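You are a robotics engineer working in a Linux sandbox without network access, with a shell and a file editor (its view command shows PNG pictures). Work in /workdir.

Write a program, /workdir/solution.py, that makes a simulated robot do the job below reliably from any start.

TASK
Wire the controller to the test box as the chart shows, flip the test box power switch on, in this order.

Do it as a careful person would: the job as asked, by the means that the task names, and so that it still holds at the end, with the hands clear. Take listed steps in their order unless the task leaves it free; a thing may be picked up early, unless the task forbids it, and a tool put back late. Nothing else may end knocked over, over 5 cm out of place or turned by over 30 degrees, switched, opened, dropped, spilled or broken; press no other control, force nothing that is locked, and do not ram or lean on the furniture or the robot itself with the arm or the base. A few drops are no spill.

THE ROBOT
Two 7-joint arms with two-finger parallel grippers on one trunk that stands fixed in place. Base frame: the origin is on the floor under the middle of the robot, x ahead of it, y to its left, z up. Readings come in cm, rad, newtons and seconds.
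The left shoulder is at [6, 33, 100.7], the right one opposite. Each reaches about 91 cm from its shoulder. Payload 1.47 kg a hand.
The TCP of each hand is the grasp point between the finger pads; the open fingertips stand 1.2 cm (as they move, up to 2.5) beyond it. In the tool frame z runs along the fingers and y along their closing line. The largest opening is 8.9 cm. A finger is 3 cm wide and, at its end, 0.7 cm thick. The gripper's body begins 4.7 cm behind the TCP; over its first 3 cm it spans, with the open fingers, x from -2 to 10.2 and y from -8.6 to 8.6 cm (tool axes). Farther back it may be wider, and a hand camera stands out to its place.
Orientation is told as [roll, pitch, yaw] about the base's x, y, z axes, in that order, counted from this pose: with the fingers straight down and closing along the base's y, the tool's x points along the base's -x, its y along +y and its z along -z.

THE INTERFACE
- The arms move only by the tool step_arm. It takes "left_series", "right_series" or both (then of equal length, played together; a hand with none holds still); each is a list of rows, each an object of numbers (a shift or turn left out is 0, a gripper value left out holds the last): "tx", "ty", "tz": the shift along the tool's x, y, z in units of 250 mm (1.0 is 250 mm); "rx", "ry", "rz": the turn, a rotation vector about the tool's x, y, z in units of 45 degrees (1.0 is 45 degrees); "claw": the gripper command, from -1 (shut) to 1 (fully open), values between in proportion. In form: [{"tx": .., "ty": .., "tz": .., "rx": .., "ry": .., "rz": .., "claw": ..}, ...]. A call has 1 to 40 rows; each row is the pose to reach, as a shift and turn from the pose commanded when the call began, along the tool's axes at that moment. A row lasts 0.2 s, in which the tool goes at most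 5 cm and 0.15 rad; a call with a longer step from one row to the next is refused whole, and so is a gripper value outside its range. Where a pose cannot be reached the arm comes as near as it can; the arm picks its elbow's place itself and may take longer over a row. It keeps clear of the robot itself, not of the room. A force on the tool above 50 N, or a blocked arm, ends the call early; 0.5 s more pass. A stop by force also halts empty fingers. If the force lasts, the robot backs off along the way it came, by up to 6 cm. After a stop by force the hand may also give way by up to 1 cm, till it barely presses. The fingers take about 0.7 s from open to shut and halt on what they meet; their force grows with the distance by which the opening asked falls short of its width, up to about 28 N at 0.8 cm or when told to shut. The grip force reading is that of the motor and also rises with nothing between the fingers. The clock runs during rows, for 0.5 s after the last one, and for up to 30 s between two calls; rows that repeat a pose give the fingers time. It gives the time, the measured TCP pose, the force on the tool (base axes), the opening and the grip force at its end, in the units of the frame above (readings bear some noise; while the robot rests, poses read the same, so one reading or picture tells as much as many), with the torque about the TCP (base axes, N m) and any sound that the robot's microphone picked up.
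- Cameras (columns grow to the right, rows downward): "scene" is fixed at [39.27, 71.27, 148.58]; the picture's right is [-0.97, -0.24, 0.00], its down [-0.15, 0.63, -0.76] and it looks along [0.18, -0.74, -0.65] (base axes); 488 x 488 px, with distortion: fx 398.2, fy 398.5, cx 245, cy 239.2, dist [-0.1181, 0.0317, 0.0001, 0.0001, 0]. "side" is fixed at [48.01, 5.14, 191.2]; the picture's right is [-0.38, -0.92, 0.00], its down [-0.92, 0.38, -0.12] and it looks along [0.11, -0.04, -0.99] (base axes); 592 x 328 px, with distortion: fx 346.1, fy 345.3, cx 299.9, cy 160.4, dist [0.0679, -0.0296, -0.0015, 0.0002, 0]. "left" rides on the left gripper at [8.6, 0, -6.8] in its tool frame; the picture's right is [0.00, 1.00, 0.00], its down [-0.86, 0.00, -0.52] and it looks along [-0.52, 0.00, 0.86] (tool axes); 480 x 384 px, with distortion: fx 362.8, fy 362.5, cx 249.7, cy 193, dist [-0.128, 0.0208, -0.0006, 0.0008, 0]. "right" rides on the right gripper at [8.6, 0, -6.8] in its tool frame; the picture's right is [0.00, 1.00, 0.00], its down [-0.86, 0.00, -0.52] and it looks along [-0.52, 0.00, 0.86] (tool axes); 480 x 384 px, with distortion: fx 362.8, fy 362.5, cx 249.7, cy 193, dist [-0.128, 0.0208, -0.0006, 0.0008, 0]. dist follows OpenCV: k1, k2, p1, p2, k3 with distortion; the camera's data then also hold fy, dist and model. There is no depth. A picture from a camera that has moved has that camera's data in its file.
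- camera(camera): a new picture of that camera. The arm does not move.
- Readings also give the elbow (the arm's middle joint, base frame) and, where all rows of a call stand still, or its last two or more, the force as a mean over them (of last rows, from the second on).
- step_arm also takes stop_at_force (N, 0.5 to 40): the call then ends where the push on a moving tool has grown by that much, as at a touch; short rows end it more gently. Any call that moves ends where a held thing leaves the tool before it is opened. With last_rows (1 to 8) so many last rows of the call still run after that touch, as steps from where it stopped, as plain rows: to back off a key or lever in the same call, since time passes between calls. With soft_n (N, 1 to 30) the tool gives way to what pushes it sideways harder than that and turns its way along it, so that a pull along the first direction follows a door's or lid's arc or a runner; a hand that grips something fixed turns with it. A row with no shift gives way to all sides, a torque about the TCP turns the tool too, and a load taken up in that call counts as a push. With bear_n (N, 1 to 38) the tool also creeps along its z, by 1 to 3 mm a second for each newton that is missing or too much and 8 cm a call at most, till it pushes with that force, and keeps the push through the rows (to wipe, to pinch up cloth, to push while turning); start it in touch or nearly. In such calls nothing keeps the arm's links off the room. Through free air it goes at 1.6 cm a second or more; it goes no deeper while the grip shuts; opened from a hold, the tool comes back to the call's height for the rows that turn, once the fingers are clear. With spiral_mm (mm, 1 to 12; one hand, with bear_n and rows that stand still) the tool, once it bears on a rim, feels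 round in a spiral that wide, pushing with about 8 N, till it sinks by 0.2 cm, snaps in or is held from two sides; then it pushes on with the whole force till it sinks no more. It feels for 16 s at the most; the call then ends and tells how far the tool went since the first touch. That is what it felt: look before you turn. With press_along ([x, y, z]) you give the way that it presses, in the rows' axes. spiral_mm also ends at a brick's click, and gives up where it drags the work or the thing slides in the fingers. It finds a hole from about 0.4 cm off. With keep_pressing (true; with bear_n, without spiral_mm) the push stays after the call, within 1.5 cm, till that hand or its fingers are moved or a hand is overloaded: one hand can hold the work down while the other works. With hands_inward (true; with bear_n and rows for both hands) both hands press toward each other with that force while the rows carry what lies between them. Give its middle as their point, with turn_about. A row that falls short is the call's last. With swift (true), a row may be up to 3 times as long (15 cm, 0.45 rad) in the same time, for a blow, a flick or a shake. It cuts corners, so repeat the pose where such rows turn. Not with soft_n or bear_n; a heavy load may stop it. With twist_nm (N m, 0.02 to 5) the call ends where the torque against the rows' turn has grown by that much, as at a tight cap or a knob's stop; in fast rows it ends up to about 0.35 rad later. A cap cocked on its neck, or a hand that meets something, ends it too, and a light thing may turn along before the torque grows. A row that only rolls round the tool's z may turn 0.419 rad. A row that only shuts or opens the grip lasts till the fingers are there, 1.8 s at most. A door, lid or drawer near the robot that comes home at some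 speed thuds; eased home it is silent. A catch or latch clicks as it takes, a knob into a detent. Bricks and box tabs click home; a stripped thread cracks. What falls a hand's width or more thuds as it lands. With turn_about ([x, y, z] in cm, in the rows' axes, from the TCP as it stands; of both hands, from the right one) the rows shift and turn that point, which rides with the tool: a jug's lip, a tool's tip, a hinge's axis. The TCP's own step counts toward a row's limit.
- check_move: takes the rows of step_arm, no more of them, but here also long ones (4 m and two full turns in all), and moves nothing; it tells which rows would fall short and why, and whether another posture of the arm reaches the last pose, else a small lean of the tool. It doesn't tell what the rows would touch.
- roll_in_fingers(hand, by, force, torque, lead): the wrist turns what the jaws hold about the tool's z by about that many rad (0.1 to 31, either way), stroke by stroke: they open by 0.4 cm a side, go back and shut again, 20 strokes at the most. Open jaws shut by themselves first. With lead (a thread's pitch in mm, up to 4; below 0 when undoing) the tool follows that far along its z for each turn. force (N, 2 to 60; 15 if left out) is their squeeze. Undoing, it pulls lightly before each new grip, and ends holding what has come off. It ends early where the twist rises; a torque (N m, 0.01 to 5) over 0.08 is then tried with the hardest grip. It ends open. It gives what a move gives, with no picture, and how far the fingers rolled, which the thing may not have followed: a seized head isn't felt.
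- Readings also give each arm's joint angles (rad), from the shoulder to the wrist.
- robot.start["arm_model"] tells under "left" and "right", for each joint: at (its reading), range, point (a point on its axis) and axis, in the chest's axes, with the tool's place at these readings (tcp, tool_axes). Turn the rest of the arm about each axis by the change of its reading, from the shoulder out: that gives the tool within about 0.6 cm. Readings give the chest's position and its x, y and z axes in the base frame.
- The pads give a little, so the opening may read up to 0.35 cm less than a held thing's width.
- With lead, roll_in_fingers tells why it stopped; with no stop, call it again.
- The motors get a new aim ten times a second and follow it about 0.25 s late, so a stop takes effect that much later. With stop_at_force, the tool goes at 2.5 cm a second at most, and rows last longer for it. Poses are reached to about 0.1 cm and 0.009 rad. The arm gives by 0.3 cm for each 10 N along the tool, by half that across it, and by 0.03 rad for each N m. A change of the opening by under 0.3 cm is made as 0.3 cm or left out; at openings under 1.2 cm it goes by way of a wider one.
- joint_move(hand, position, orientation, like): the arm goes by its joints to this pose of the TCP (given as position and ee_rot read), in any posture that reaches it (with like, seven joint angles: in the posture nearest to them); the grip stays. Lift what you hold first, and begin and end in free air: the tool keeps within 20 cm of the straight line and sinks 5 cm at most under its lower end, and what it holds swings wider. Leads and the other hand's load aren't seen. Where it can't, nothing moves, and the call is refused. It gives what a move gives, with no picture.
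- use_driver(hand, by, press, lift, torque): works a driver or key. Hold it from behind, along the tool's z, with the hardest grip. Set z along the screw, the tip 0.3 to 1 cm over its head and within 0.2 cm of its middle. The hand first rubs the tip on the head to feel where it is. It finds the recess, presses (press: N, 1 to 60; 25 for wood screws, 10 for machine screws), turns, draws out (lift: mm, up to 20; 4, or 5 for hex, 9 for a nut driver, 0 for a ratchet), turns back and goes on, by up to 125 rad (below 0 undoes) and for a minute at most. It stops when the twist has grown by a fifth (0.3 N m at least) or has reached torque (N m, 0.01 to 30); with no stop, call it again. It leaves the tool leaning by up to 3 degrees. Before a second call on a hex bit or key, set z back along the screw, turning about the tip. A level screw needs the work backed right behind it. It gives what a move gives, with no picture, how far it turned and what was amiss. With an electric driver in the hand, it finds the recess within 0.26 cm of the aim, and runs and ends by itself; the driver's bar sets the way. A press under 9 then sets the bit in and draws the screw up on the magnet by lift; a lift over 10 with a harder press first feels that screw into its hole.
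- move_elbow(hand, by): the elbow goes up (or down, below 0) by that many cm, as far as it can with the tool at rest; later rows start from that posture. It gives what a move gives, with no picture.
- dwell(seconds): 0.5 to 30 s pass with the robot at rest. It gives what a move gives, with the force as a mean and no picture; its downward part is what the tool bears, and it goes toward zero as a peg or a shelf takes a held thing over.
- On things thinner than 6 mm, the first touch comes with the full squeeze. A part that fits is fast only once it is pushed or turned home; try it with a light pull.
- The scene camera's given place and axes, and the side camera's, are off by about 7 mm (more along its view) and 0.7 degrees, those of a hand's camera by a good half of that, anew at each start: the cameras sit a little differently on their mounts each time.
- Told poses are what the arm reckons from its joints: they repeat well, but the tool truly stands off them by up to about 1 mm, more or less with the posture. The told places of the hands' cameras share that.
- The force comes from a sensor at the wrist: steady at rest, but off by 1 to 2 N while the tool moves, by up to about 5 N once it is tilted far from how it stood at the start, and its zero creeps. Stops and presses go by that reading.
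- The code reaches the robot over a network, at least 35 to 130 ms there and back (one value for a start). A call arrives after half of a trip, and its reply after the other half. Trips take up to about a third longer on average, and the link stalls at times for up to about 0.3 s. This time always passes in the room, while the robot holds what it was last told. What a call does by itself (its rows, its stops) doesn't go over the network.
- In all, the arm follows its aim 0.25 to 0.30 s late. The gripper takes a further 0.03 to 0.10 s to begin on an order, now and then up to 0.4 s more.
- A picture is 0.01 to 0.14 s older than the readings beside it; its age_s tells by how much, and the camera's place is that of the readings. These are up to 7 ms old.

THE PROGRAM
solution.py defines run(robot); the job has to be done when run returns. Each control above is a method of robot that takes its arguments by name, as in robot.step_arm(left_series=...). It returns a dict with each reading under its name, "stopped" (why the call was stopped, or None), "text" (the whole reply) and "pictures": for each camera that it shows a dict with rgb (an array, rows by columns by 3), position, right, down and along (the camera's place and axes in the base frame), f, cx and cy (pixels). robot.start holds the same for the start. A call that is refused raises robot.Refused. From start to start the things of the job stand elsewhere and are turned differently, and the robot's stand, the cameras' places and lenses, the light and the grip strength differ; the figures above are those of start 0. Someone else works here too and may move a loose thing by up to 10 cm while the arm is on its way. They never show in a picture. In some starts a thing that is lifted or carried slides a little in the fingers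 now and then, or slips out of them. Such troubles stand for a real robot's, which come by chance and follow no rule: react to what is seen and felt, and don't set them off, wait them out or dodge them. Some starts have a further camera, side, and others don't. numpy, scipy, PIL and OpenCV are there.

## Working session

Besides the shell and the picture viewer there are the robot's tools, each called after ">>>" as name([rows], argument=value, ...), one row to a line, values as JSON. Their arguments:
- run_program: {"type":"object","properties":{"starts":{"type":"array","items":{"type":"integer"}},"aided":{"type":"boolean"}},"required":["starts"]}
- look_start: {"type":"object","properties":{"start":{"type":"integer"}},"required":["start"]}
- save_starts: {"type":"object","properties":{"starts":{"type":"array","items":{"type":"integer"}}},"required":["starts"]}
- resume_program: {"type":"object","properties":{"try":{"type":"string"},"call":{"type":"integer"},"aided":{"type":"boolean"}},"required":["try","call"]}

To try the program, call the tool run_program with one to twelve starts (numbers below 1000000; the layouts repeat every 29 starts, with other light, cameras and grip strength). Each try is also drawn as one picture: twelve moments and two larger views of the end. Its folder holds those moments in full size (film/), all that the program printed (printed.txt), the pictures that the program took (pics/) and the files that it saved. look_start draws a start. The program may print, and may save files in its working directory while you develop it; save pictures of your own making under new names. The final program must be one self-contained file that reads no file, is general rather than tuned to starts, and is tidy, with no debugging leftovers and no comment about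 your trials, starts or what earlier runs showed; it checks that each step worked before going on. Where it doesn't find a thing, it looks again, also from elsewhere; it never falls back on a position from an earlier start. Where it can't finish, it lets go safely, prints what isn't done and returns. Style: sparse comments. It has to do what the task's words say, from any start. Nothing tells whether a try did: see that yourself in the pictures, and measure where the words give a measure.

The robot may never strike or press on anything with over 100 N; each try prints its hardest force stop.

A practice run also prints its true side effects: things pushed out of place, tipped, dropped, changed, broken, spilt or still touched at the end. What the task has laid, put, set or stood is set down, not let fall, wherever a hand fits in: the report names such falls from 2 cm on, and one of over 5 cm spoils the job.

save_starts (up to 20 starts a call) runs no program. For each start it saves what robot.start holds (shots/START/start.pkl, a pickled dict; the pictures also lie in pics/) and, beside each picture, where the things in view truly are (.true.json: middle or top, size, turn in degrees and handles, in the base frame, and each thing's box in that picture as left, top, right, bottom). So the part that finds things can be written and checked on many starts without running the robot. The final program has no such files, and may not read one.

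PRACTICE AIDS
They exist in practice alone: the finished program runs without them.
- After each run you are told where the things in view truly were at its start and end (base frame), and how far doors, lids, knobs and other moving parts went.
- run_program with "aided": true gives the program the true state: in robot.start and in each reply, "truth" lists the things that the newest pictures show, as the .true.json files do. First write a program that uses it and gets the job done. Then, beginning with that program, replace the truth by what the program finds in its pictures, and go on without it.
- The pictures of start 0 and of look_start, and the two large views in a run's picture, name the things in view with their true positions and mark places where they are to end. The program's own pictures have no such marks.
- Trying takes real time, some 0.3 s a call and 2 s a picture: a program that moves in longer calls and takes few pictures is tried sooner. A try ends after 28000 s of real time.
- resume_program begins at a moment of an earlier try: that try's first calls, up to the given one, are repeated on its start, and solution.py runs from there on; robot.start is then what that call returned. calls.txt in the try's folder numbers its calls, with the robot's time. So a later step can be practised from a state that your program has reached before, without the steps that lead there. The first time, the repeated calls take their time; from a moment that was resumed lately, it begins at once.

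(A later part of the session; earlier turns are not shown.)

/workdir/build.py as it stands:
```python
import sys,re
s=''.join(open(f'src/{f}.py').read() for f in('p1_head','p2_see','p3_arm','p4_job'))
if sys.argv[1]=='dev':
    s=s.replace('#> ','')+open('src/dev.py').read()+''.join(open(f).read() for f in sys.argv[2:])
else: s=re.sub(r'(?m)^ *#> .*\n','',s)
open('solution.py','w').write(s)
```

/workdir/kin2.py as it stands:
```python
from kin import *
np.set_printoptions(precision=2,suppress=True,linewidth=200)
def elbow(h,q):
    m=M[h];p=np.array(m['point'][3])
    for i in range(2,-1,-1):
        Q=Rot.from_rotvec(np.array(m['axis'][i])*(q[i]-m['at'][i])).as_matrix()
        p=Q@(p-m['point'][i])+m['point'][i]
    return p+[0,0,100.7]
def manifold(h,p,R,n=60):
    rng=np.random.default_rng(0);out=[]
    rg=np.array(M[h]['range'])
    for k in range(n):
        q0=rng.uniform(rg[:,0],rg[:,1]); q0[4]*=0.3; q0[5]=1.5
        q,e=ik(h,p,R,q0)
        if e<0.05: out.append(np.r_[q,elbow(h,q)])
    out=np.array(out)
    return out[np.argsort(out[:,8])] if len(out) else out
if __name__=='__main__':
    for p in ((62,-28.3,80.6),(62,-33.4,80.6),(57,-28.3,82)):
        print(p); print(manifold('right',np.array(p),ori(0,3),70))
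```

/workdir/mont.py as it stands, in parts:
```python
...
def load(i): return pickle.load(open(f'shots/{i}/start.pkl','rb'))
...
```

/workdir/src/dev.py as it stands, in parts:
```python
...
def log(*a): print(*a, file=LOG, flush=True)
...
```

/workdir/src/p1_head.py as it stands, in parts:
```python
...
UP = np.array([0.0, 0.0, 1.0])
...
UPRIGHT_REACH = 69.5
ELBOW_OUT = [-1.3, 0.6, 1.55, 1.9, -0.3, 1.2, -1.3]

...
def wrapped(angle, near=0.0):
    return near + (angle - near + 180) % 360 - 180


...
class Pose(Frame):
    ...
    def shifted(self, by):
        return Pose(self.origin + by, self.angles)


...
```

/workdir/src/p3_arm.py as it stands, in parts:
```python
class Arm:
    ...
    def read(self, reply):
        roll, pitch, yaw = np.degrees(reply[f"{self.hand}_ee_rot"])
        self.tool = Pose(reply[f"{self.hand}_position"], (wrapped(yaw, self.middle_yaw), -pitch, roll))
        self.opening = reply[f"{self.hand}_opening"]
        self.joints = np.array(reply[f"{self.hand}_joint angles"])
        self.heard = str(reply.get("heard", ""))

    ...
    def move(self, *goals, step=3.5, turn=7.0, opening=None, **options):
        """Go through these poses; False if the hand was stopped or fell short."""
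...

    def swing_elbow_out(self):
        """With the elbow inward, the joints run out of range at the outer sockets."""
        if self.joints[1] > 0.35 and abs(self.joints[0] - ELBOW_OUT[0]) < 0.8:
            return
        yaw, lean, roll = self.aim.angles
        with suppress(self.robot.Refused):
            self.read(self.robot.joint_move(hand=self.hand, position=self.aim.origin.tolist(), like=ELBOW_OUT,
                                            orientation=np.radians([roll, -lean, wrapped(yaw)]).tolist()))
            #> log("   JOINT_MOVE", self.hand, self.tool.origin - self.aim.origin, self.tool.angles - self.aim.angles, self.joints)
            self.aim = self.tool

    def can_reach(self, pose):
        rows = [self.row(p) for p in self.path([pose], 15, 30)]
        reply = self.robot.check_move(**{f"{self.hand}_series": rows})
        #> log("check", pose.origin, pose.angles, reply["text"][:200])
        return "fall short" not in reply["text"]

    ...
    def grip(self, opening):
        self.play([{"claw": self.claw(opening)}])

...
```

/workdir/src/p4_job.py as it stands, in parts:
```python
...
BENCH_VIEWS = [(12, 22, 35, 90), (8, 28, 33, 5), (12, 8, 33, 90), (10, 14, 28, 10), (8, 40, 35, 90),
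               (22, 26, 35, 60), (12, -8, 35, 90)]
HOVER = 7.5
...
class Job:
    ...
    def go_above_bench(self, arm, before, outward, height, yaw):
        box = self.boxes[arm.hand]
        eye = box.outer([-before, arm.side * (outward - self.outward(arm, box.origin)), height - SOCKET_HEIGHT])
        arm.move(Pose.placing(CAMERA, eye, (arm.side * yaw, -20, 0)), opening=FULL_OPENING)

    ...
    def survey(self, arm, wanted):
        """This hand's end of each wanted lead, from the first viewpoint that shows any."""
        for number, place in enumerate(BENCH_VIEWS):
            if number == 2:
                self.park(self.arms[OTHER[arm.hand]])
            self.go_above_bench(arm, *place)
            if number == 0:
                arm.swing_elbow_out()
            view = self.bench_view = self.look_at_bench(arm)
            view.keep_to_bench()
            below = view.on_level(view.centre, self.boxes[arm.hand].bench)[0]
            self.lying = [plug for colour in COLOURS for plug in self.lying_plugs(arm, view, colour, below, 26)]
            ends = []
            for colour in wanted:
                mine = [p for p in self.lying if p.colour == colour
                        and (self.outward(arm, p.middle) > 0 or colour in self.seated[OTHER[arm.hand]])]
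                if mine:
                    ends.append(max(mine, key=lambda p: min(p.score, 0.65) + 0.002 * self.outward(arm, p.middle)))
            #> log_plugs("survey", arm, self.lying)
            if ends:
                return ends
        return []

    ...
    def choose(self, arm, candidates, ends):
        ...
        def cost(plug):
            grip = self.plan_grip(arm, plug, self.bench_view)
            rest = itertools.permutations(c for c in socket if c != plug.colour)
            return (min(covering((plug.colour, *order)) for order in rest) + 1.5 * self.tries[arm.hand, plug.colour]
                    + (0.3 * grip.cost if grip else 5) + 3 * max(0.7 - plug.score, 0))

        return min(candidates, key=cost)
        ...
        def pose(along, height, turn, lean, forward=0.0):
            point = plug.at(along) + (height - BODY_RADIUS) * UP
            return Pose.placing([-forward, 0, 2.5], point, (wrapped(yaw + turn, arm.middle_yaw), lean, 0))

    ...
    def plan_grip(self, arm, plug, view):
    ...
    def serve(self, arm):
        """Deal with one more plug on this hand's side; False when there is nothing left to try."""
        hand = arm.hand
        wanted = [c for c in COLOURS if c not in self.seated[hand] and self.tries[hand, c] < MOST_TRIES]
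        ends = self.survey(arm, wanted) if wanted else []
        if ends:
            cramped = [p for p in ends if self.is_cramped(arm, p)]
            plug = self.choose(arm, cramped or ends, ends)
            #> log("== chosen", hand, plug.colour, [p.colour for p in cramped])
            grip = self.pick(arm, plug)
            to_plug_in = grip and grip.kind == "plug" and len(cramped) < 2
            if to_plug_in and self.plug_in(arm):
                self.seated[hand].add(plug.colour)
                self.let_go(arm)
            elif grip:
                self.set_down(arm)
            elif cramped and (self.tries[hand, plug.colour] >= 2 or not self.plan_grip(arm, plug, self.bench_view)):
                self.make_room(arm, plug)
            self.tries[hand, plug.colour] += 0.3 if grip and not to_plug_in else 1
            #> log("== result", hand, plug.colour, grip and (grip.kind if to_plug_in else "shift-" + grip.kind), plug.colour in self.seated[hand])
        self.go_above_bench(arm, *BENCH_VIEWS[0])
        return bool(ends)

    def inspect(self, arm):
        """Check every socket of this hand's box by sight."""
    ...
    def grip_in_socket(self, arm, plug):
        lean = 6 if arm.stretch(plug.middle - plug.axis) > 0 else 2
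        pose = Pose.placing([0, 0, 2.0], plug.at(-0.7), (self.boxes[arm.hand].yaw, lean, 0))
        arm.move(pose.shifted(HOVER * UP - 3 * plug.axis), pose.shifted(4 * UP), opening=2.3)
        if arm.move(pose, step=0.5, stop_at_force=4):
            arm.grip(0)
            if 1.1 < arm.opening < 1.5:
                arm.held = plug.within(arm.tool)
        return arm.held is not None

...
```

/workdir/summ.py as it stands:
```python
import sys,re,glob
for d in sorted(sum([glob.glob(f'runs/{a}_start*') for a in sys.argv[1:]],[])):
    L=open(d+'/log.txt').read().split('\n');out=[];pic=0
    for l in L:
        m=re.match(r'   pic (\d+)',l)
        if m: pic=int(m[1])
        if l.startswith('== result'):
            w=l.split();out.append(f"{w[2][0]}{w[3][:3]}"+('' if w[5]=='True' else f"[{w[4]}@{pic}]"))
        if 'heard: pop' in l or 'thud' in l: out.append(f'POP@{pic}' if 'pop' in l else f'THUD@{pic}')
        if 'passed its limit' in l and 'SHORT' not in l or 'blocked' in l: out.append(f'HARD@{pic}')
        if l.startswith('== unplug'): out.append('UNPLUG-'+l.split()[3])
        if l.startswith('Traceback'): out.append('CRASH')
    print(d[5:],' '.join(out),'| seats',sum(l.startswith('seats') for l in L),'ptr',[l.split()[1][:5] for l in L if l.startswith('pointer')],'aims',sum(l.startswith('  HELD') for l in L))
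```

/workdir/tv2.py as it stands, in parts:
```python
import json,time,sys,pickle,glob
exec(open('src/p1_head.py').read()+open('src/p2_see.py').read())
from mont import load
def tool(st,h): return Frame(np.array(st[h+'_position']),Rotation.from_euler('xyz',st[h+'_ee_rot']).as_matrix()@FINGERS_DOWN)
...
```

```bash
cd /workdir && python3 summ.py 016; grep -n "JOINT_MOVE\|out of reach" runs/016_start3*/log.txt | cut -c1-220; grep -h "heard: snap" runs/016_start3*/log.txt | cut -c1-140
```

```text
016_start31 lgre[shift-pinch@18] rbla[shift-plug@22] lblu rgre[shift-pinch@31] lyel ryel lbla rblu lred rred lgre rgre rbla[plug@75] rbla | seats 2 ptr ['44.0', '-43.3'] aims 10
016_start37 lgre[shift-pinch@18] rgre[shift-plug@22] lred rbla[shift-pinch@31] lblu ryel lyel rblu lbla rred[shift-pinch@60] lgre rgre rred rbla | seats 2 ptr ['43.27', '-45.1'] aims 10
runs/016_start31/log.txt:38:   JOINT_MOVE left [ 0.02  0.02 -0.04] [ 0.12 -0.2   0.14] [-1.5   0.53  1.87  2.14 -0.21  1.05 -1.1 ]
runs/016_start31/log.txt:68:   JOINT_MOVE right [ 0.01 -0.    0.06] [ 0.01  0.04 -0.06] [-1.79  0.75  1.83  2.05 -0.39  1.3  -1.36]
runs/016_start31/log.txt:148:   JOINT_MOVE left [-0.01  0.   -0.03] [-0.04 -0.03  0.  ] [-1.5   0.54  1.88  2.14 -0.21  1.05 -1.09]
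runs/016_start31/log.txt:280:   JOINT_MOVE right [-0.   -0.05  0.03] [-0.04  0.05  0.11] [-1.8   0.74  1.83  2.06 -0.38  1.29 -1.37]
runs/016_start31/log.txt:306:   JOINT_MOVE left [-0.02  0.02  0.02] [-0.12  0.    0.11] [-1.5   0.54  1.88  2.14 -0.21  1.05 -1.09]
runs/016_start31/log.txt:369:      r 487.4 [ 52.14 -33.25  82.67] [-4.3  1.6 -0.9] [-0.5, -0.2, 0.2] 1.32 q [-3.05 -0.17  3.05  2.28 -0.    0.66 -3.06] right hand out of reach, approached as far as the arm can: row 23 (r
runs/016_start31/log.txt:381:   JOINT_MOVE right [ 0.05  0.04 -0.02] [-0.1   0.03 -0.19] [-1.79  0.74  1.82  2.05 -0.38  1.29 -1.36]
runs/016_start37/log.txt:38:   JOINT_MOVE left [0.   0.03 0.03] [-0.07 -0.19 -0.03] [-1.35  0.56  1.64  1.98 -0.25  1.11 -1.2 ]
runs/016_start37/log.txt:68:   JOINT_MOVE right [-0.04  0.01  0.04] [ 0.16  0.18 -0.06] [-1.51  0.61  1.64  1.93 -0.28  1.23 -1.36]
runs/016_start37/log.txt:209:   JOINT_MOVE left [ 0.04 -0.02 -0.05] [0.21 0.04 0.05] [-1.35  0.56  1.64  1.98 -0.25  1.11 -1.19]
runs/016_start37/log.txt:316:   JOINT_MOVE left [ 0.02 -0.03 -0.01] [-0.04  0.07  0.14] [-1.34  0.56  1.64  1.97 -0.25  1.12 -1.2 ]
runs/016_start37/log.txt:395:   JOINT_MOVE right [-0.01 -0.01 -0.07] [-0.07 -0.11  0.  ] [-1.52  0.61  1.64  1.93 -0.28  1.22 -1.35]
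      l 142.1 [59.   -3.47 80.8 ] [-0.3  0.6  0.3] [-1.1, 0.5, 0.0] 1.32 q [-2.14 -0.85  2.57  1.4   0.48  1.03 -2.8 ] heard: snap stopped i
      l 203.7 [58.97  5.06 80.68] [-0.5  1.5  0.2] [-0.5, 0.7, -0.4] 1.32 q [-0.28  0.93  1.03  1.63 -0.9   1.1  -2.15] heard: snap stopped 
      r 244.1 [ 58.97 -16.59  80.56] [ 0.3  0.9 -0.2] [-4.3, -0.4, 1.3] 1.29 q [-0.61  0.87  1.11  1.83 -0.92  1.05 -2.27] heard: snap stopp
      l 281.5 [58.96  9.29 80.66] [-0.4  1.   0.3] [-3.7, 1.7, 1.9] 1.32 q [-0.39  0.88  1.03  1.72 -0.87  1.06 -2.2 ] heard: snap stopped i
      r 320.6 [ 59.05 -24.95  80.72] [ 0.1 -0.  -0.1] [-1.8, -0.3, 0.8] 1.29 q [-0.76  0.75  1.04  1.91 -0.8   0.97 -2.47] heard: snap stopp
      l 352.8 [59.08 13.34 80.75] [-0.1 -0.4  0.2] [0.7, -0.4, -0.6] 1.29 q [-2.26 -0.61  2.54  1.8   0.44  0.88 -3.07] heard: snap stopped 
      r 386.6 [ 59.01 -29.16  80.74] [ 0.1  0.8 -0.1] [-1.5, -0.4, -0.6] 1.29 q [-0.96  0.91  1.23  1.92 -1.    1.08 -2.44] heard: snap stop
      l 424.2 [59.    0.87 80.61] [-0.4 -0.3  0.4] [-4.0, 2.3, 2.3] 1.32 q [-0.16  1.01  1.03  1.48 -0.9   1.19 -2.12] heard: snap stopped i
      r 461.9 [ 59.   -20.76  80.59] [ 0.4  0.6 -0.1] [-1.0, -0.2, -0.1] 1.32 q [-0.73  0.86  1.14  1.87 -0.93  1.04 -2.34] heard: snap stop
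      r 527.6 [ 58.9  -33.35  80.59] [ 0.1  1.6 -0.4] [-4.9, 0.1, 0.4] 1.29 q [-1.05  0.9   1.23  1.95 -1.01  1.06 -2.5 ] heard: snap stoppe
      l 140.4 [63.83 18.34 80.67] [-0.2  1.3  0. ] [-1.7, 0.2, 0.1] 1.33 q [-0.55  0.95  1.07  1.64 -0.93  1.11 -2.37] heard: snap stopped i
      l 208.2 [64.05  1.65 80.4 ] [0.  0.8 0.2] [-2.0, -0.3, 0.8] 1.33 q [-2.3  -0.9   2.62  1.3   0.46  1.06 -2.88] heard: snap stopped in 
      r 249.9 [ 64.03 -11.63  80.67] [ 0.4  0.5 -0.2] [-1.6, -0.3, 0.9] 1.33 q [-0.39  1.05  1.11  1.5  -0.99  1.21 -2.28] heard: snap stopp
      l 283.5 [64.    9.93 80.41] [-0.3  0.7  0.5] [-1.2, -0.5, 0.3] 1.33 q [-0.32  1.02  1.04  1.48 -0.94  1.18 -2.27] heard: snap stopped 
      r 323.1 [ 63.99 -20.07  80.68] [ 0.4  0.7 -0.3] [-1.2, -0.2, 0.6] 1.33 q [-0.59  0.97  1.1   1.64 -0.95  1.14 -2.39] heard: snap stopp
      l 354.9 [63.82 14.15 80.41] [-0.3  1.7  0.5] [-1.9, 0.4, 0.8] 1.27 q [-0.43  0.95  1.02  1.59 -0.92  1.11 -2.32] heard: snap stopped i
      l 427.0 [64.06  5.74 80.45] [-0.3  0.6  0.4] [-1.7, 0.0, 0.7] 1.33 q [-0.22  1.08  1.05  1.37 -0.96  1.23 -2.23] heard: snap stopped i
      r 462.4 [ 64.09 -15.87  80.88] [ 0.6  0.4 -0.1] [-1.3, -1.3, 0.3] 1.33 q [-0.47  0.97  1.06  1.57 -0.91  1.15 -2.36] heard: snap stopp
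      r 497.1 [ 63.93 -24.25  80.82] [ 0.2  0.5 -0.3] [-1.6, 0.2, 0.3] 1.27 q [-2.81 -0.58  2.94  1.74  0.14  0.84 -3.08] heard: snap stoppe
      r 532.8 [ 63.86 -28.48  80.63] [ 0.2  2.3 -0.1] [-1.6, 0.0, 0.9] 1.27 q [-0.81  0.96  1.14  1.74 -1.    1.1  -2.48] heard: snap stoppe
```

```bash
cd /workdir && sed -n 345,382p runs/016_start31/log.txt | cut -c1-170; echo; sed -n 124,148p runs/016_start31/log.txt | cut -c1-170; echo;  sed -n 366,395p runs/016_start37/log.txt | cut -c1-170
```

```text
   pic 70 plug_in
  HELD green 0.75 was [-3.63  0.    2.29] 1.7 seen [-3.53  0.    2.34] 2.3 err [-0.04  0.   -0.12] tilt -0.6 90
      r 456.6 [ 56.8  -20.84  80.66] [0.1 2.6 0.2] [-0.4, -0.5, 0.0] 1.29 q [-0.81  0.81  1.18  2.   -0.96  0.97 -2.28]
   pic 71 plug_in
  AIM tip [-0.49 -0.02  0.08] true centre [-3.3 -0.1  0.1] (-90.0, 91)
      r 461.9 [ 59.   -20.76  80.59] [ 0.4  0.6 -0.1] [-1.0, -0.2, -0.1] 1.32 q [-0.73  0.86  1.14  1.87 -0.93  1.04 -2.34] heard: snap stopped in row 3 (right hand): it 
      r 462.8 [ 59.   -20.76  80.59] [ 0.4  0.6 -0.1] [-0.6, -0.3, 0.2] 2.21 q [-0.73  0.86  1.14  1.87 -0.93  1.04 -2.34]
      r 464.8 [ 58.72 -20.73  88.  ] [ 0.4  0.6 -0.1] [-0.3, -0.3, 0.3] 2.21 q [-0.79  0.75  1.26  1.84 -0.8   1.16 -2.4 ]
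== result right green plug True
      r 468.8 [ 48.91 -37.84  99.54] [-89.9 -20.   -0.2] [-0.5, -0.7, 0.2] 8.88 q [-1.91  0.49  1.82  2.07 -0.13  1.23 -1.58]
      l 469.8 [49.17 17.74 99.63] [ 89.7 -19.9  -0.1] [0.6, -0.1, 0.8] 8.88 q [-1.56  0.45  1.9   2.14 -0.12  1.04 -1.17]
      r 470.7 [ 48.93 -37.79  99.55] [-90.  -19.9   0. ] [-0.3, -0.8, 0.3] 8.88 q [-1.92  0.49  1.83  2.07 -0.13  1.23 -1.57]
   pic 72 survey
  PLUG survey right black [ 51.18 -34.48] -119 1.03 err [ 0.    0.02 -0.05] (151.0, 90)
== chosen right black []
      r 474.1 [ 51.52 -33.95  84.17] [-119.4    1.8   -0.1] [-0.2, -0.3, 0.3] 2.24 q [-2.03 -0.35  1.99  2.24  0.41  0.81 -1.37]
   pic 73 pick
  PLUG hover plug right black [ 51.16 -34.48] -119 1.02 err [-0.01  0.01 -0.05] (151.0, 90)
grip plug [ 51.47 -33.93  76.7 ] [-119.49    2.      0.  ] 2.3 1.2
      r 475.4 [ 51.45 -33.9   81.73] [-119.5    2.2    0.1] [-0.5, -0.4, 0.2] 2.24 q [-2.09 -0.41  2.06  2.25  0.48  0.77 -1.41]
      r 477.7 [ 51.51 -33.94  77.68] [-119.4    2.2    0.1] [-0.5, -0.5, 0.1] 2.24 q [-2.19 -0.51  2.19  2.25  0.61  0.69 -1.5 ]
      r 479.5 [ 51.48 -33.88  76.75] [-119.4    2.2    0.1] [-0.3, -0.5, 0.2] 2.24 q [-2.21 -0.53  2.22  2.25  0.64  0.68 -1.51]
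      r 480.4 [ 51.47 -33.88  76.75] [-119.4    1.7    0. ] [0.0, -0.4, 0.3] 1.32 q [-2.22 -0.53  2.22  2.25  0.65  0.67 -1.52]
   pic 74 pick
      r 487.4 [ 52.14 -33.25  82.67] [-4.3  1.6 -0.9] [-0.5, -0.2, 0.2] 1.32 q [-3.05 -0.17  3.05  2.28 -0.    0.66 -3.06] right hand out of reach, approached as far as t
   SHORT [-0.03  0.13  0.07] [-4.17 -0.06 -0.92] None
set down [ 46.94 -33.3   76.75] [-90.1    1.6   -0.92]
      r 491.2 [ 46.93 -33.33  82.63] [-90.1   1.7  -0.7] [-0.3, -0.3, 0.1] 1.29 q [-2.37 -0.06  2.38  2.44  0.02  0.67 -1.58]
      r 496.0 [ 46.95 -33.31  76.82] [-90.    1.8  -0.6] [-0.1, -0.1, 0.4] 1.29 q [-2.48 -0.25  2.51  2.46  0.24  0.51 -1.74]
   pic 75 set_down
      r 497.0 [ 46.94 -33.31  76.82] [-90.    1.8  -0.6] [-0.1, -0.1, 0.2] 2.21 q [-2.48 -0.25  2.51  2.46  0.24  0.51 -1.74]
      r 499.0 [ 46.66 -33.33  84.29] [-90.    1.7  -0.6] [-0.6, -0.2, 0.0] 2.21 q [-2.35  0.    2.36  2.44 -0.05  0.72 -1.53]
== result right black plug False
      r 500.8 [ 48.92 -37.79  99.6 ] [-89.9 -19.9  -0.1] [-0.1, -0.4, 0.3] 8.88 q [-2.47  0.13  2.23  2.06  0.24  1.25 -1.89]
      l 501.7 [49.14 17.7  99.64] [ 89.7 -19.9  -0.1] [0.4, 0.2, 0.9] 8.88 q [-1.56  0.45  1.9   2.14 -0.12  1.04 -1.17]
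      r 502.7 [ 48.91 -37.76  99.56] [-89.9 -19.9  -0.1] [0.0, -0.4, 0.3] 8.88 q [-2.47  0.13  2.23  2.06  0.24  1.25 -1.89]
   JOINT_MOVE right [ 0.05  0.04 -0.02] [-0.1   0.03 -0.19] [-1.79  0.74  1.82  2.05 -0.38  1.29 -1.36]
   pic 76 survey

  PLUG survey right black [ 50.92 -34.03] -90 1.01 err [-0.09  0.02 -0.05] (180.0, 90)
  PLUG survey right yellow [ 44.92 -46.78] -93 1.03 err [-0.1   0.07 -0.05] (178.0, 90)
  PLUG survey right green [ 56.55 -37.19] -94 1.07 err [-0.07 -0.04 -0.05] (176.0, 90)
  PLUG survey right blue [ 39.68 -48.31] -90 1.05 err [-0.12  0.04 -0.05] (180.0, 90)
== chosen right green ['green']
      r 155.4 [ 56.38 -37.21  84.74] [-3.6  4.   0.1] [-0.2, -0.2, 0.5] 3.96 q [-1.3   0.87  1.42  2.06 -1.02  1.09 -2.49]
   pic 29 pick
  PLUG hover pinch right green [ 56.53 -37.28] -94 1.03 err [-0.09 -0.13 -0.05] (176.0, 90)
grip pinch [ 56.36 -37.27  77.25] [-3.52  4.    0.  ] 4.0 3.16
      r 156.6 [ 56.36 -37.26  82.23] [-3.6  4.   0.1] [-0.4, -0.3, 0.4] 3.96 q [-1.28  0.91  1.36  2.07 -1.08  1.06 -2.46]
      r 158.9 [ 56.34 -37.33  78.22] [-3.6  4.   0. ] [-0.2, -0.1, 0.4] 3.96 q [-1.23  0.95  1.26  2.08 -1.16  0.99 -2.43]
      r 162.0 [ 56.4  -37.35  77.33] [-3.7  4.   0.1] [-0.7, -0.6, 0.7] 3.96 q [-1.21  0.95  1.24  2.08 -1.17  0.98 -2.42] stopped in row 12 (right hand): the force on th
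   SHORT [ 0.04 -0.08  0.48] [-0.2   0.01  0.11] stopped in row 12 (right hand): the force on the tool changed by as much as was asked; the commanded
      r 163.1 [ 56.38 -37.3   77.42] [-3.7  4.1  0. ] [0.7, -0.2, 2.3] 3.07 q [-1.21  0.95  1.24  2.08 -1.17  0.98 -2.42]
   pic 30 pick
set down [ 50.74 -42.01  77.42] [-0.34  4.01  0.11]
      r 168.2 [ 50.7  -41.95  79.58] [-0.3  3.9 -0.3] [0.0, -0.3, 0.6] 3.07 q [-1.52  0.88  1.38  2.26 -1.14  0.97 -2.57]
      r 170.4 [ 50.71 -41.98  77.53] [-0.3  3.9 -0.3] [0.0, -0.4, 0.6] 3.07 q [-1.48  0.9   1.31  2.26 -1.19  0.93 -2.55]
   pic 31 set_down
      r 171.4 [ 50.71 -41.99  77.54] [-0.3  3.9 -0.2] [0.1, -0.3, 0.9] 3.99 q [-1.48  0.9   1.31  2.26 -1.19  0.93 -2.55]
      r 173.4 [ 50.4  -42.    85.02] [-0.3  3.9 -0.2] [-0.3, -0.5, 0.5] 3.99 q [-1.62  0.84  1.55  2.26 -1.02  1.06 -2.63]
== result right green shift-pinch False
      r 177.5 [ 48.91 -37.8   99.63] [-89.9 -19.7   0.1] [0.2, -1.0, 0.5] 8.88 q [-1.86  0.61  1.83  2.07 -0.26  1.25 -1.47]
      l 178.5 [49.11 17.68 99.61] [ 89.8 -19.9   0. ] [0.3, 0.1, 0.0] 8.88 q [-1.94  0.21  2.19  2.14  0.19  1.04 -1.41]
   JOINT_MOVE left [-0.01  0.   -0.03] [-0.04 -0.03  0.  ] [-1.5   0.54  1.88  2.14 -0.21  1.05 -1.09]

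      r 469.5 [ 53.97 -32.72  99.66] [-89.9 -19.9   0. ] [0.4, -0.2, 0.6] 8.88 q [-1.52  0.36  1.53  1.94 -0.02  1.19 -1.56]
      l 470.5 [53.92 22.76 99.25] [ 90.2 -20.1   0.1] [-0.4, -0.2, 0.4] 8.84 q [-1.36  0.48  1.61  1.98 -0.15  1.1  -1.26]
      r 471.5 [ 53.98 -32.7   99.66] [-89.8 -19.9  -0.1] [0.3, -0.1, 0.5] 8.88 q [-1.52  0.36  1.53  1.94 -0.02  1.19 -1.56]
   pic 71 survey
  PLUG survey right red [ 47.56 -33.73] -107 1.09 err [ 0.05 -0.16  0.06] (163.0, 90)
  PLUG survey right black [ 53.02 -36.59] -95 0.94 err [-0.01 -0.04  0.06] (174.0, 90)
== chosen right red []
      r 474.5 [ 47.8  -33.1   84.49] [-107.1    1.8   -0.2] [0.6, 0.0, -0.3] 2.27 q [-1.89 -0.09  1.89  2.39  0.08  0.74 -1.32]
   pic 72 pick
  PLUG hover plug right red [ 47.54 -33.71] -108 1.09 err [ 0.03 -0.14  0.06] (163.0, 90)
grip plug [ 47.73 -33.1   76.99] [-107.53    2.      0.  ] 2.3 0.26
      r 475.8 [ 47.73 -33.08  81.94] [-107.6    1.8   -0.2] [0.5, -0.2, -0.3] 2.27 q [-1.97 -0.21  1.99  2.41  0.27  0.68 -1.45]
      r 478.2 [ 47.73 -33.05  77.96] [-107.5    2.2    0.1] [0.5, -0.1, -0.2] 2.27 q [-2.11 -0.35  2.16  2.41  0.47  0.59 -1.59]
      r 480.0 [ 47.83 -33.11  77.02] [-107.6    2.1    0.1] [0.5, 0.0, -0.2] 2.27 q [-2.15 -0.38  2.2   2.41  0.51  0.57 -1.62]
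      r 481.2 [ 47.83 -33.11  77.02] [-107.6    2.1    0.1] [0.4, 0.1, -0.2] 1.27 q [-2.15 -0.38  2.2   2.41  0.51  0.57 -1.62]
   pic 73 pick
      r 490.0 [ 57.33 -24.22  82.9 ] [-0.1  2.2  0.3] [0.4, -0.1, -0.2] 1.33 q [-2.69 -0.34  2.85  2.06  0.14  0.73 -3.07]
   pic 74 plug_in
  HELD red 0.98 was [-3.62  0.    2.49] 2.1 seen [-3.67  0.03  2.55] 3.3 err [ 0.1   0.03 -0.06] tilt -1.1 90
      r 493.0 [ 61.61 -24.29  80.84] [ 0.   3.5 -0.2] [0.1, -0.1, -0.3] 1.33 q [-2.79 -0.48  2.93  1.91  0.13  0.71 -3.07]
   pic 75 plug_in
  AIM tip [-0.54 -0.04  0.01] true centre [-3.3  0.   0. ] (-90.0, 91)
      r 497.1 [ 63.93 -24.25  80.82] [ 0.2  0.5 -0.3] [-1.6, 0.2, 0.3] 1.27 q [-2.81 -0.58  2.94  1.74  0.14  0.84 -3.08] heard: snap stopped in row 3 (right hand): it sa
      r 498.1 [ 63.99 -24.29  80.73] [ 0.2  0.5 -0.3] [0.6, 0.1, -0.2] 2.2 q [-2.82 -0.58  2.94  1.74  0.14  0.83 -3.08]
      r 500.1 [ 63.69 -24.27  88.25] [ 0.2  0.5 -0.3] [0.2, 0.0, -0.4] 2.2 q [-2.81 -0.46  2.93  1.69  0.1   1.   -3.06]
== result right red plug True
      r 504.1 [ 54.01 -32.71  99.69] [-90.1 -20.    0. ] [0.3, 0.0, 0.7] 8.88 q [-2.5  -0.07  2.33  1.92  0.41  1.26 -1.89]
      l 505.1 [53.92 22.75 99.25] [ 90.2 -20.1   0.1] [-0.6, -0.2, 0.2] 8.84 q [-1.36  0.48  1.61  1.98 -0.15  1.1  -1.26]
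      r 506.1 [ 54.02 -32.69  99.68] [-90. -20.   0.] [0.2, 0.0, 0.6] 8.88 q [-2.5  -0.07  2.33  1.92  0.41  1.26 -1.89]
   JOINT_MOVE right [-0.01 -0.01 -0.07] [-0.07 -0.11  0.  ] [-1.52  0.61  1.64  1.93 -0.28  1.22 -1.35]
```

```bash
cd /workdir && cat > kin3.py <<'E'
from kin2 import *
from lib0 import Rot
def att(yaw,lean): return Rot.from_euler("xyz",[0,-lean,yaw],degrees=True).as_matrix()@np.diag([-1.,1,-1])
for p,yaw,lean in (((53.9,-32.6,99.5),-90,2),((59,-17,99.5),-120,2),((49,-38,99.5),-260,2),((49,-38,99.5),5,8)):
    m=manifold('right',np.array(p),att(yaw,lean),150)
    m=m[(m[:,1]>0)&(m[:,5]>0)&(m[:,0]<0.3)&(m[:,9]>113)]
    print(p,yaw); print(m[::2])
E
python3 kin3.py
```

```text
(53.9, -32.6, 99.5) -90
[[ -1.2    1.14   1.91   1.85  -1.08   1.77  -0.8   20.08 -55.27 114.54]
 [ -1.23   1.05   1.87   1.86  -1.02   1.7   -0.84  19.   -54.6  116.51]
 [ -1.26   0.96   1.83   1.86  -0.95   1.63  -0.88  17.91 -53.65 118.52]
 [ -1.29   0.89   1.79   1.87  -0.89   1.57  -0.91  17.11 -52.73 120.02]
 [ -1.32   0.79   1.76   1.88  -0.81   1.5   -0.96  16.08 -51.25 121.94]
 [ -1.32   0.78   1.75   1.88  -0.8    1.49  -0.97  16.   -51.12 122.09]
 [ -1.38   0.54   1.66   1.91  -0.58   1.34  -1.12  13.86 -46.33 126.13]
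 [ -1.41   0.43   1.63   1.92  -0.48   1.29  -1.2   13.12 -43.81 127.5 ]
 [ -1.42   0.2    1.54   1.94  -0.25   1.21  -1.37  12.07 -38.2  129.37]
 [ -1.39   0.11   1.46   1.94  -0.16   1.2   -1.44  11.83 -35.86 129.75]
 [ -1.04   0.03   1.08   1.94  -0.07   1.19  -1.51  11.7  -33.59 129.91]
 [ -0.89   0.02   0.93   1.94  -0.06   1.19  -1.52  11.69 -33.38 129.91]
 [ -0.87   0.02   0.91   1.94  -0.06   1.19  -1.52  11.69 -33.36 129.91]
 [ -0.77   0.02   0.8    1.94  -0.05   1.19  -1.52  11.68 -33.27 129.91]
 [ -0.44   0.02   0.46   1.94  -0.05   1.19  -1.53  11.68 -33.06 129.92]
 [ -0.12   0.01   0.15   1.94  -0.04   1.18  -1.53  11.67 -32.93 129.92]
 [ -0.02   0.01   0.05   1.94  -0.04   1.18  -1.53  11.67 -32.89 129.92]
 [  0.02   0.01   0.01   1.94  -0.04   1.18  -1.53  11.67 -32.87 129.92]
 [  0.25   0.01  -0.23   1.94  -0.03   1.18  -1.54  11.67 -32.78 129.92]]
(59, -17, 99.5) -120
[[ -0.64   1.16   1.8    1.5   -1.17   1.84  -0.1   30.24 -44.73 113.38]
 [ -0.67   1.04   1.69   1.51  -1.05   1.74  -0.14  28.82 -44.39 116.04]
 [ -0.67   1.02   1.66   1.51  -1.02   1.72  -0.15  28.54 -44.26 116.55]
 [ -0.68   0.81   1.47   1.53  -0.81   1.56  -0.25  26.03 -42.4  120.61]
 [ -0.67   0.75   1.41   1.54  -0.75   1.52  -0.28  25.37 -41.71 121.55]
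 [ -0.66   0.73   1.39   1.54  -0.73   1.51  -0.29  25.09 -41.39 121.93]
 [ -0.66   0.71   1.37   1.54  -0.7    1.49  -0.31  24.82 -41.07 122.3 ]
 [ -0.65   0.68   1.34   1.55  -0.68   1.48  -0.32  24.55 -40.71 122.66]
 [ -0.63   0.63   1.27   1.55  -0.61   1.44  -0.36  23.85 -39.77 123.53]
 [ -0.6    0.57   1.2    1.56  -0.55   1.41  -0.4   23.2  -38.79 124.29]
 [ -0.59   0.56   1.18   1.56  -0.54   1.41  -0.41  23.02 -38.51 124.49]
 [ -0.57   0.54   1.15   1.56  -0.52   1.4   -0.42  22.83 -38.2  124.69]
 [ -0.48   0.46   0.99   1.57  -0.41   1.36  -0.48  21.79 -36.33 125.71]
 [ -0.46   0.44   0.96   1.57  -0.39   1.35  -0.5   21.59 -35.94 125.89]
 [ -0.36   0.39   0.82   1.58  -0.31   1.33  -0.55  20.94 -34.59 126.39]
 [ -0.26   0.36   0.68   1.58  -0.25   1.32  -0.59  20.4  -33.38 126.74]
 [ -0.15   0.33   0.54   1.58  -0.2    1.31  -0.62  20.   -32.4  126.96]
 [ -0.02   0.31   0.38   1.58  -0.14   1.3   -0.66  19.58 -31.3  127.13]
 [  0.12   0.3    0.21   1.59  -0.09   1.29  -0.69  19.21 -30.26 127.23]
 [  0.29   0.29   0.02   1.59  -0.03   1.29  -0.73  18.83 -29.12 127.27]]
(49, -38, 99.5) -260
[[ -1.49   1.15   1.98   2.01  -0.98   1.71   2.05  12.78 -58.43 114.61]
 [ -1.58   0.97   1.93   2.03  -0.85   1.57   1.96  10.69 -56.25 118.68]
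 [ -1.72   0.71   1.9    2.06  -0.64   1.39   1.8    8.35 -51.33 124.03]
 [ -1.75   0.65   1.9    2.07  -0.59   1.36   1.76   8.   -50.09 124.99]
 [ -1.97   0.38   1.98   2.09  -0.33   1.23   1.55   6.95 -43.07 128.69]
 [ -2.46   0.19   2.38   2.1   -0.1    1.19   1.36   6.99 -36.9  130.19]
 [ -3.     0.14   2.88   2.1   -0.     1.18   1.28   7.24 -34.2  130.41]]
(49, -38, 99.5) 5
[[ -1.66   1.07   2.02   2.16  -0.98   1.49  -2.6    8.42 -57.9  116.83]
 [ -1.68   1.04   2.01   2.17  -0.96   1.47  -2.61   8.03 -57.43 117.57]
 [ -1.73   0.96   2.     2.18  -0.91   1.41  -2.65   7.19 -56.23 119.27]
 [ -1.76   0.91   2.     2.18  -0.86   1.36  -2.68   6.62 -55.24 120.47]
 [ -1.91   0.69   2.03   2.21  -0.68   1.21  -2.82   4.84 -50.58 124.69]
 [ -2.15   0.47   2.16   2.23  -0.44   1.08  -3.     3.8  -44.46 128.08]
 [ -2.21   0.44   2.2    2.24  -0.39   1.06  -3.04   3.7  -43.18 128.57]
 [ -2.67   0.29   2.59   2.25  -0.15   1.01   3.05   3.69 -37.26 130.07]
 [ -3.05   0.25   2.94   2.25  -0.03   1.     2.96   3.93 -34.24 130.37]]
```

```bash
cd /workdir && python3 - <<'E'
p='src/p1_head.py'; s=open(p).read()
s=s.replace("ELBOW_OUT = [-1.3, 0.6, 1.55, 1.9, -0.3, 1.2, -1.3]","ELBOW_OUT = [-1.3, 0.8, 1.75, 1.9, -0.8, 1.5]")
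open(p,'w').write(s)
p='src/p3_arm.py'; s=open(p).read()
a=s.index("    def swing_elbow_out"); b=s.index("    def can_reach")
s=s[:a]+'''    def turn_to(self, angles):
        """Turn in free air and swing the elbow out; with it in, the joints end short of the outer sockets."""
        self.move(Pose(self.aim.origin, angles))
        if self.joints[0] < -0.3 and self.joints[1] > 0.55:
            return
        yaw, lean, roll = self.aim.angles
        with suppress(self.robot.Refused):
            self.read(self.robot.joint_move(hand=self.hand, position=self.aim.origin.tolist(),
                                            orientation=np.radians([roll, -lean, wrapped(yaw)]).tolist(),
                                            like=ELBOW_OUT + [self.joints[6]]))
            #> log("   JOINT_MOVE", self.hand, self.tool.origin - self.aim.origin, self.tool.angles - self.aim.angles, self.joints)
            self.aim = self.tool

'''+s[b:]
s=s.replace('self.joints = np.array(reply[f"{self.hand}_joint angles"])','self.joints = reply[f"{self.hand}_joint angles"]')
open(p,'w').write(s)
p='src/p4_job.py'; s=open(p).read()
s=s.replace('''            if number == 0:
                arm.swing_elbow_out()
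''','')
s=s.replace('''        grip = self.plan_grip(arm, plug, self.bench_view)
        for _ in range(4):
''','''        grip = self.plan_grip(arm, plug, self.bench_view)
        if grip:
            arm.turn_to(grip.pose.angles)
        for _ in range(4):
''')
s=s.replace('''        arm.move(pose.shifted(HOVER * UP - 3 * plug.axis), pose.shifted(4 * UP), opening=2.3)
''','''        self.go_above_bench(arm, *BENCH_VIEWS[0])
        arm.turn_to(pose.angles)
        arm.move(pose.shifted(HOVER * UP - 3 * plug.axis), pose.shifted(4 * UP), opening=2.3)
''')
open(p,'w').write(s)
E
python3 build.py dev; python3 -c "import solution"; python3 -c "
import pickle;s=pickle.load(open('shots/0/start.pkl','rb'));print(type(s['left_joint angles']),type(s['left_joint angles'][0]))"
```

```text
<class 'list'> <class 'float'>
```

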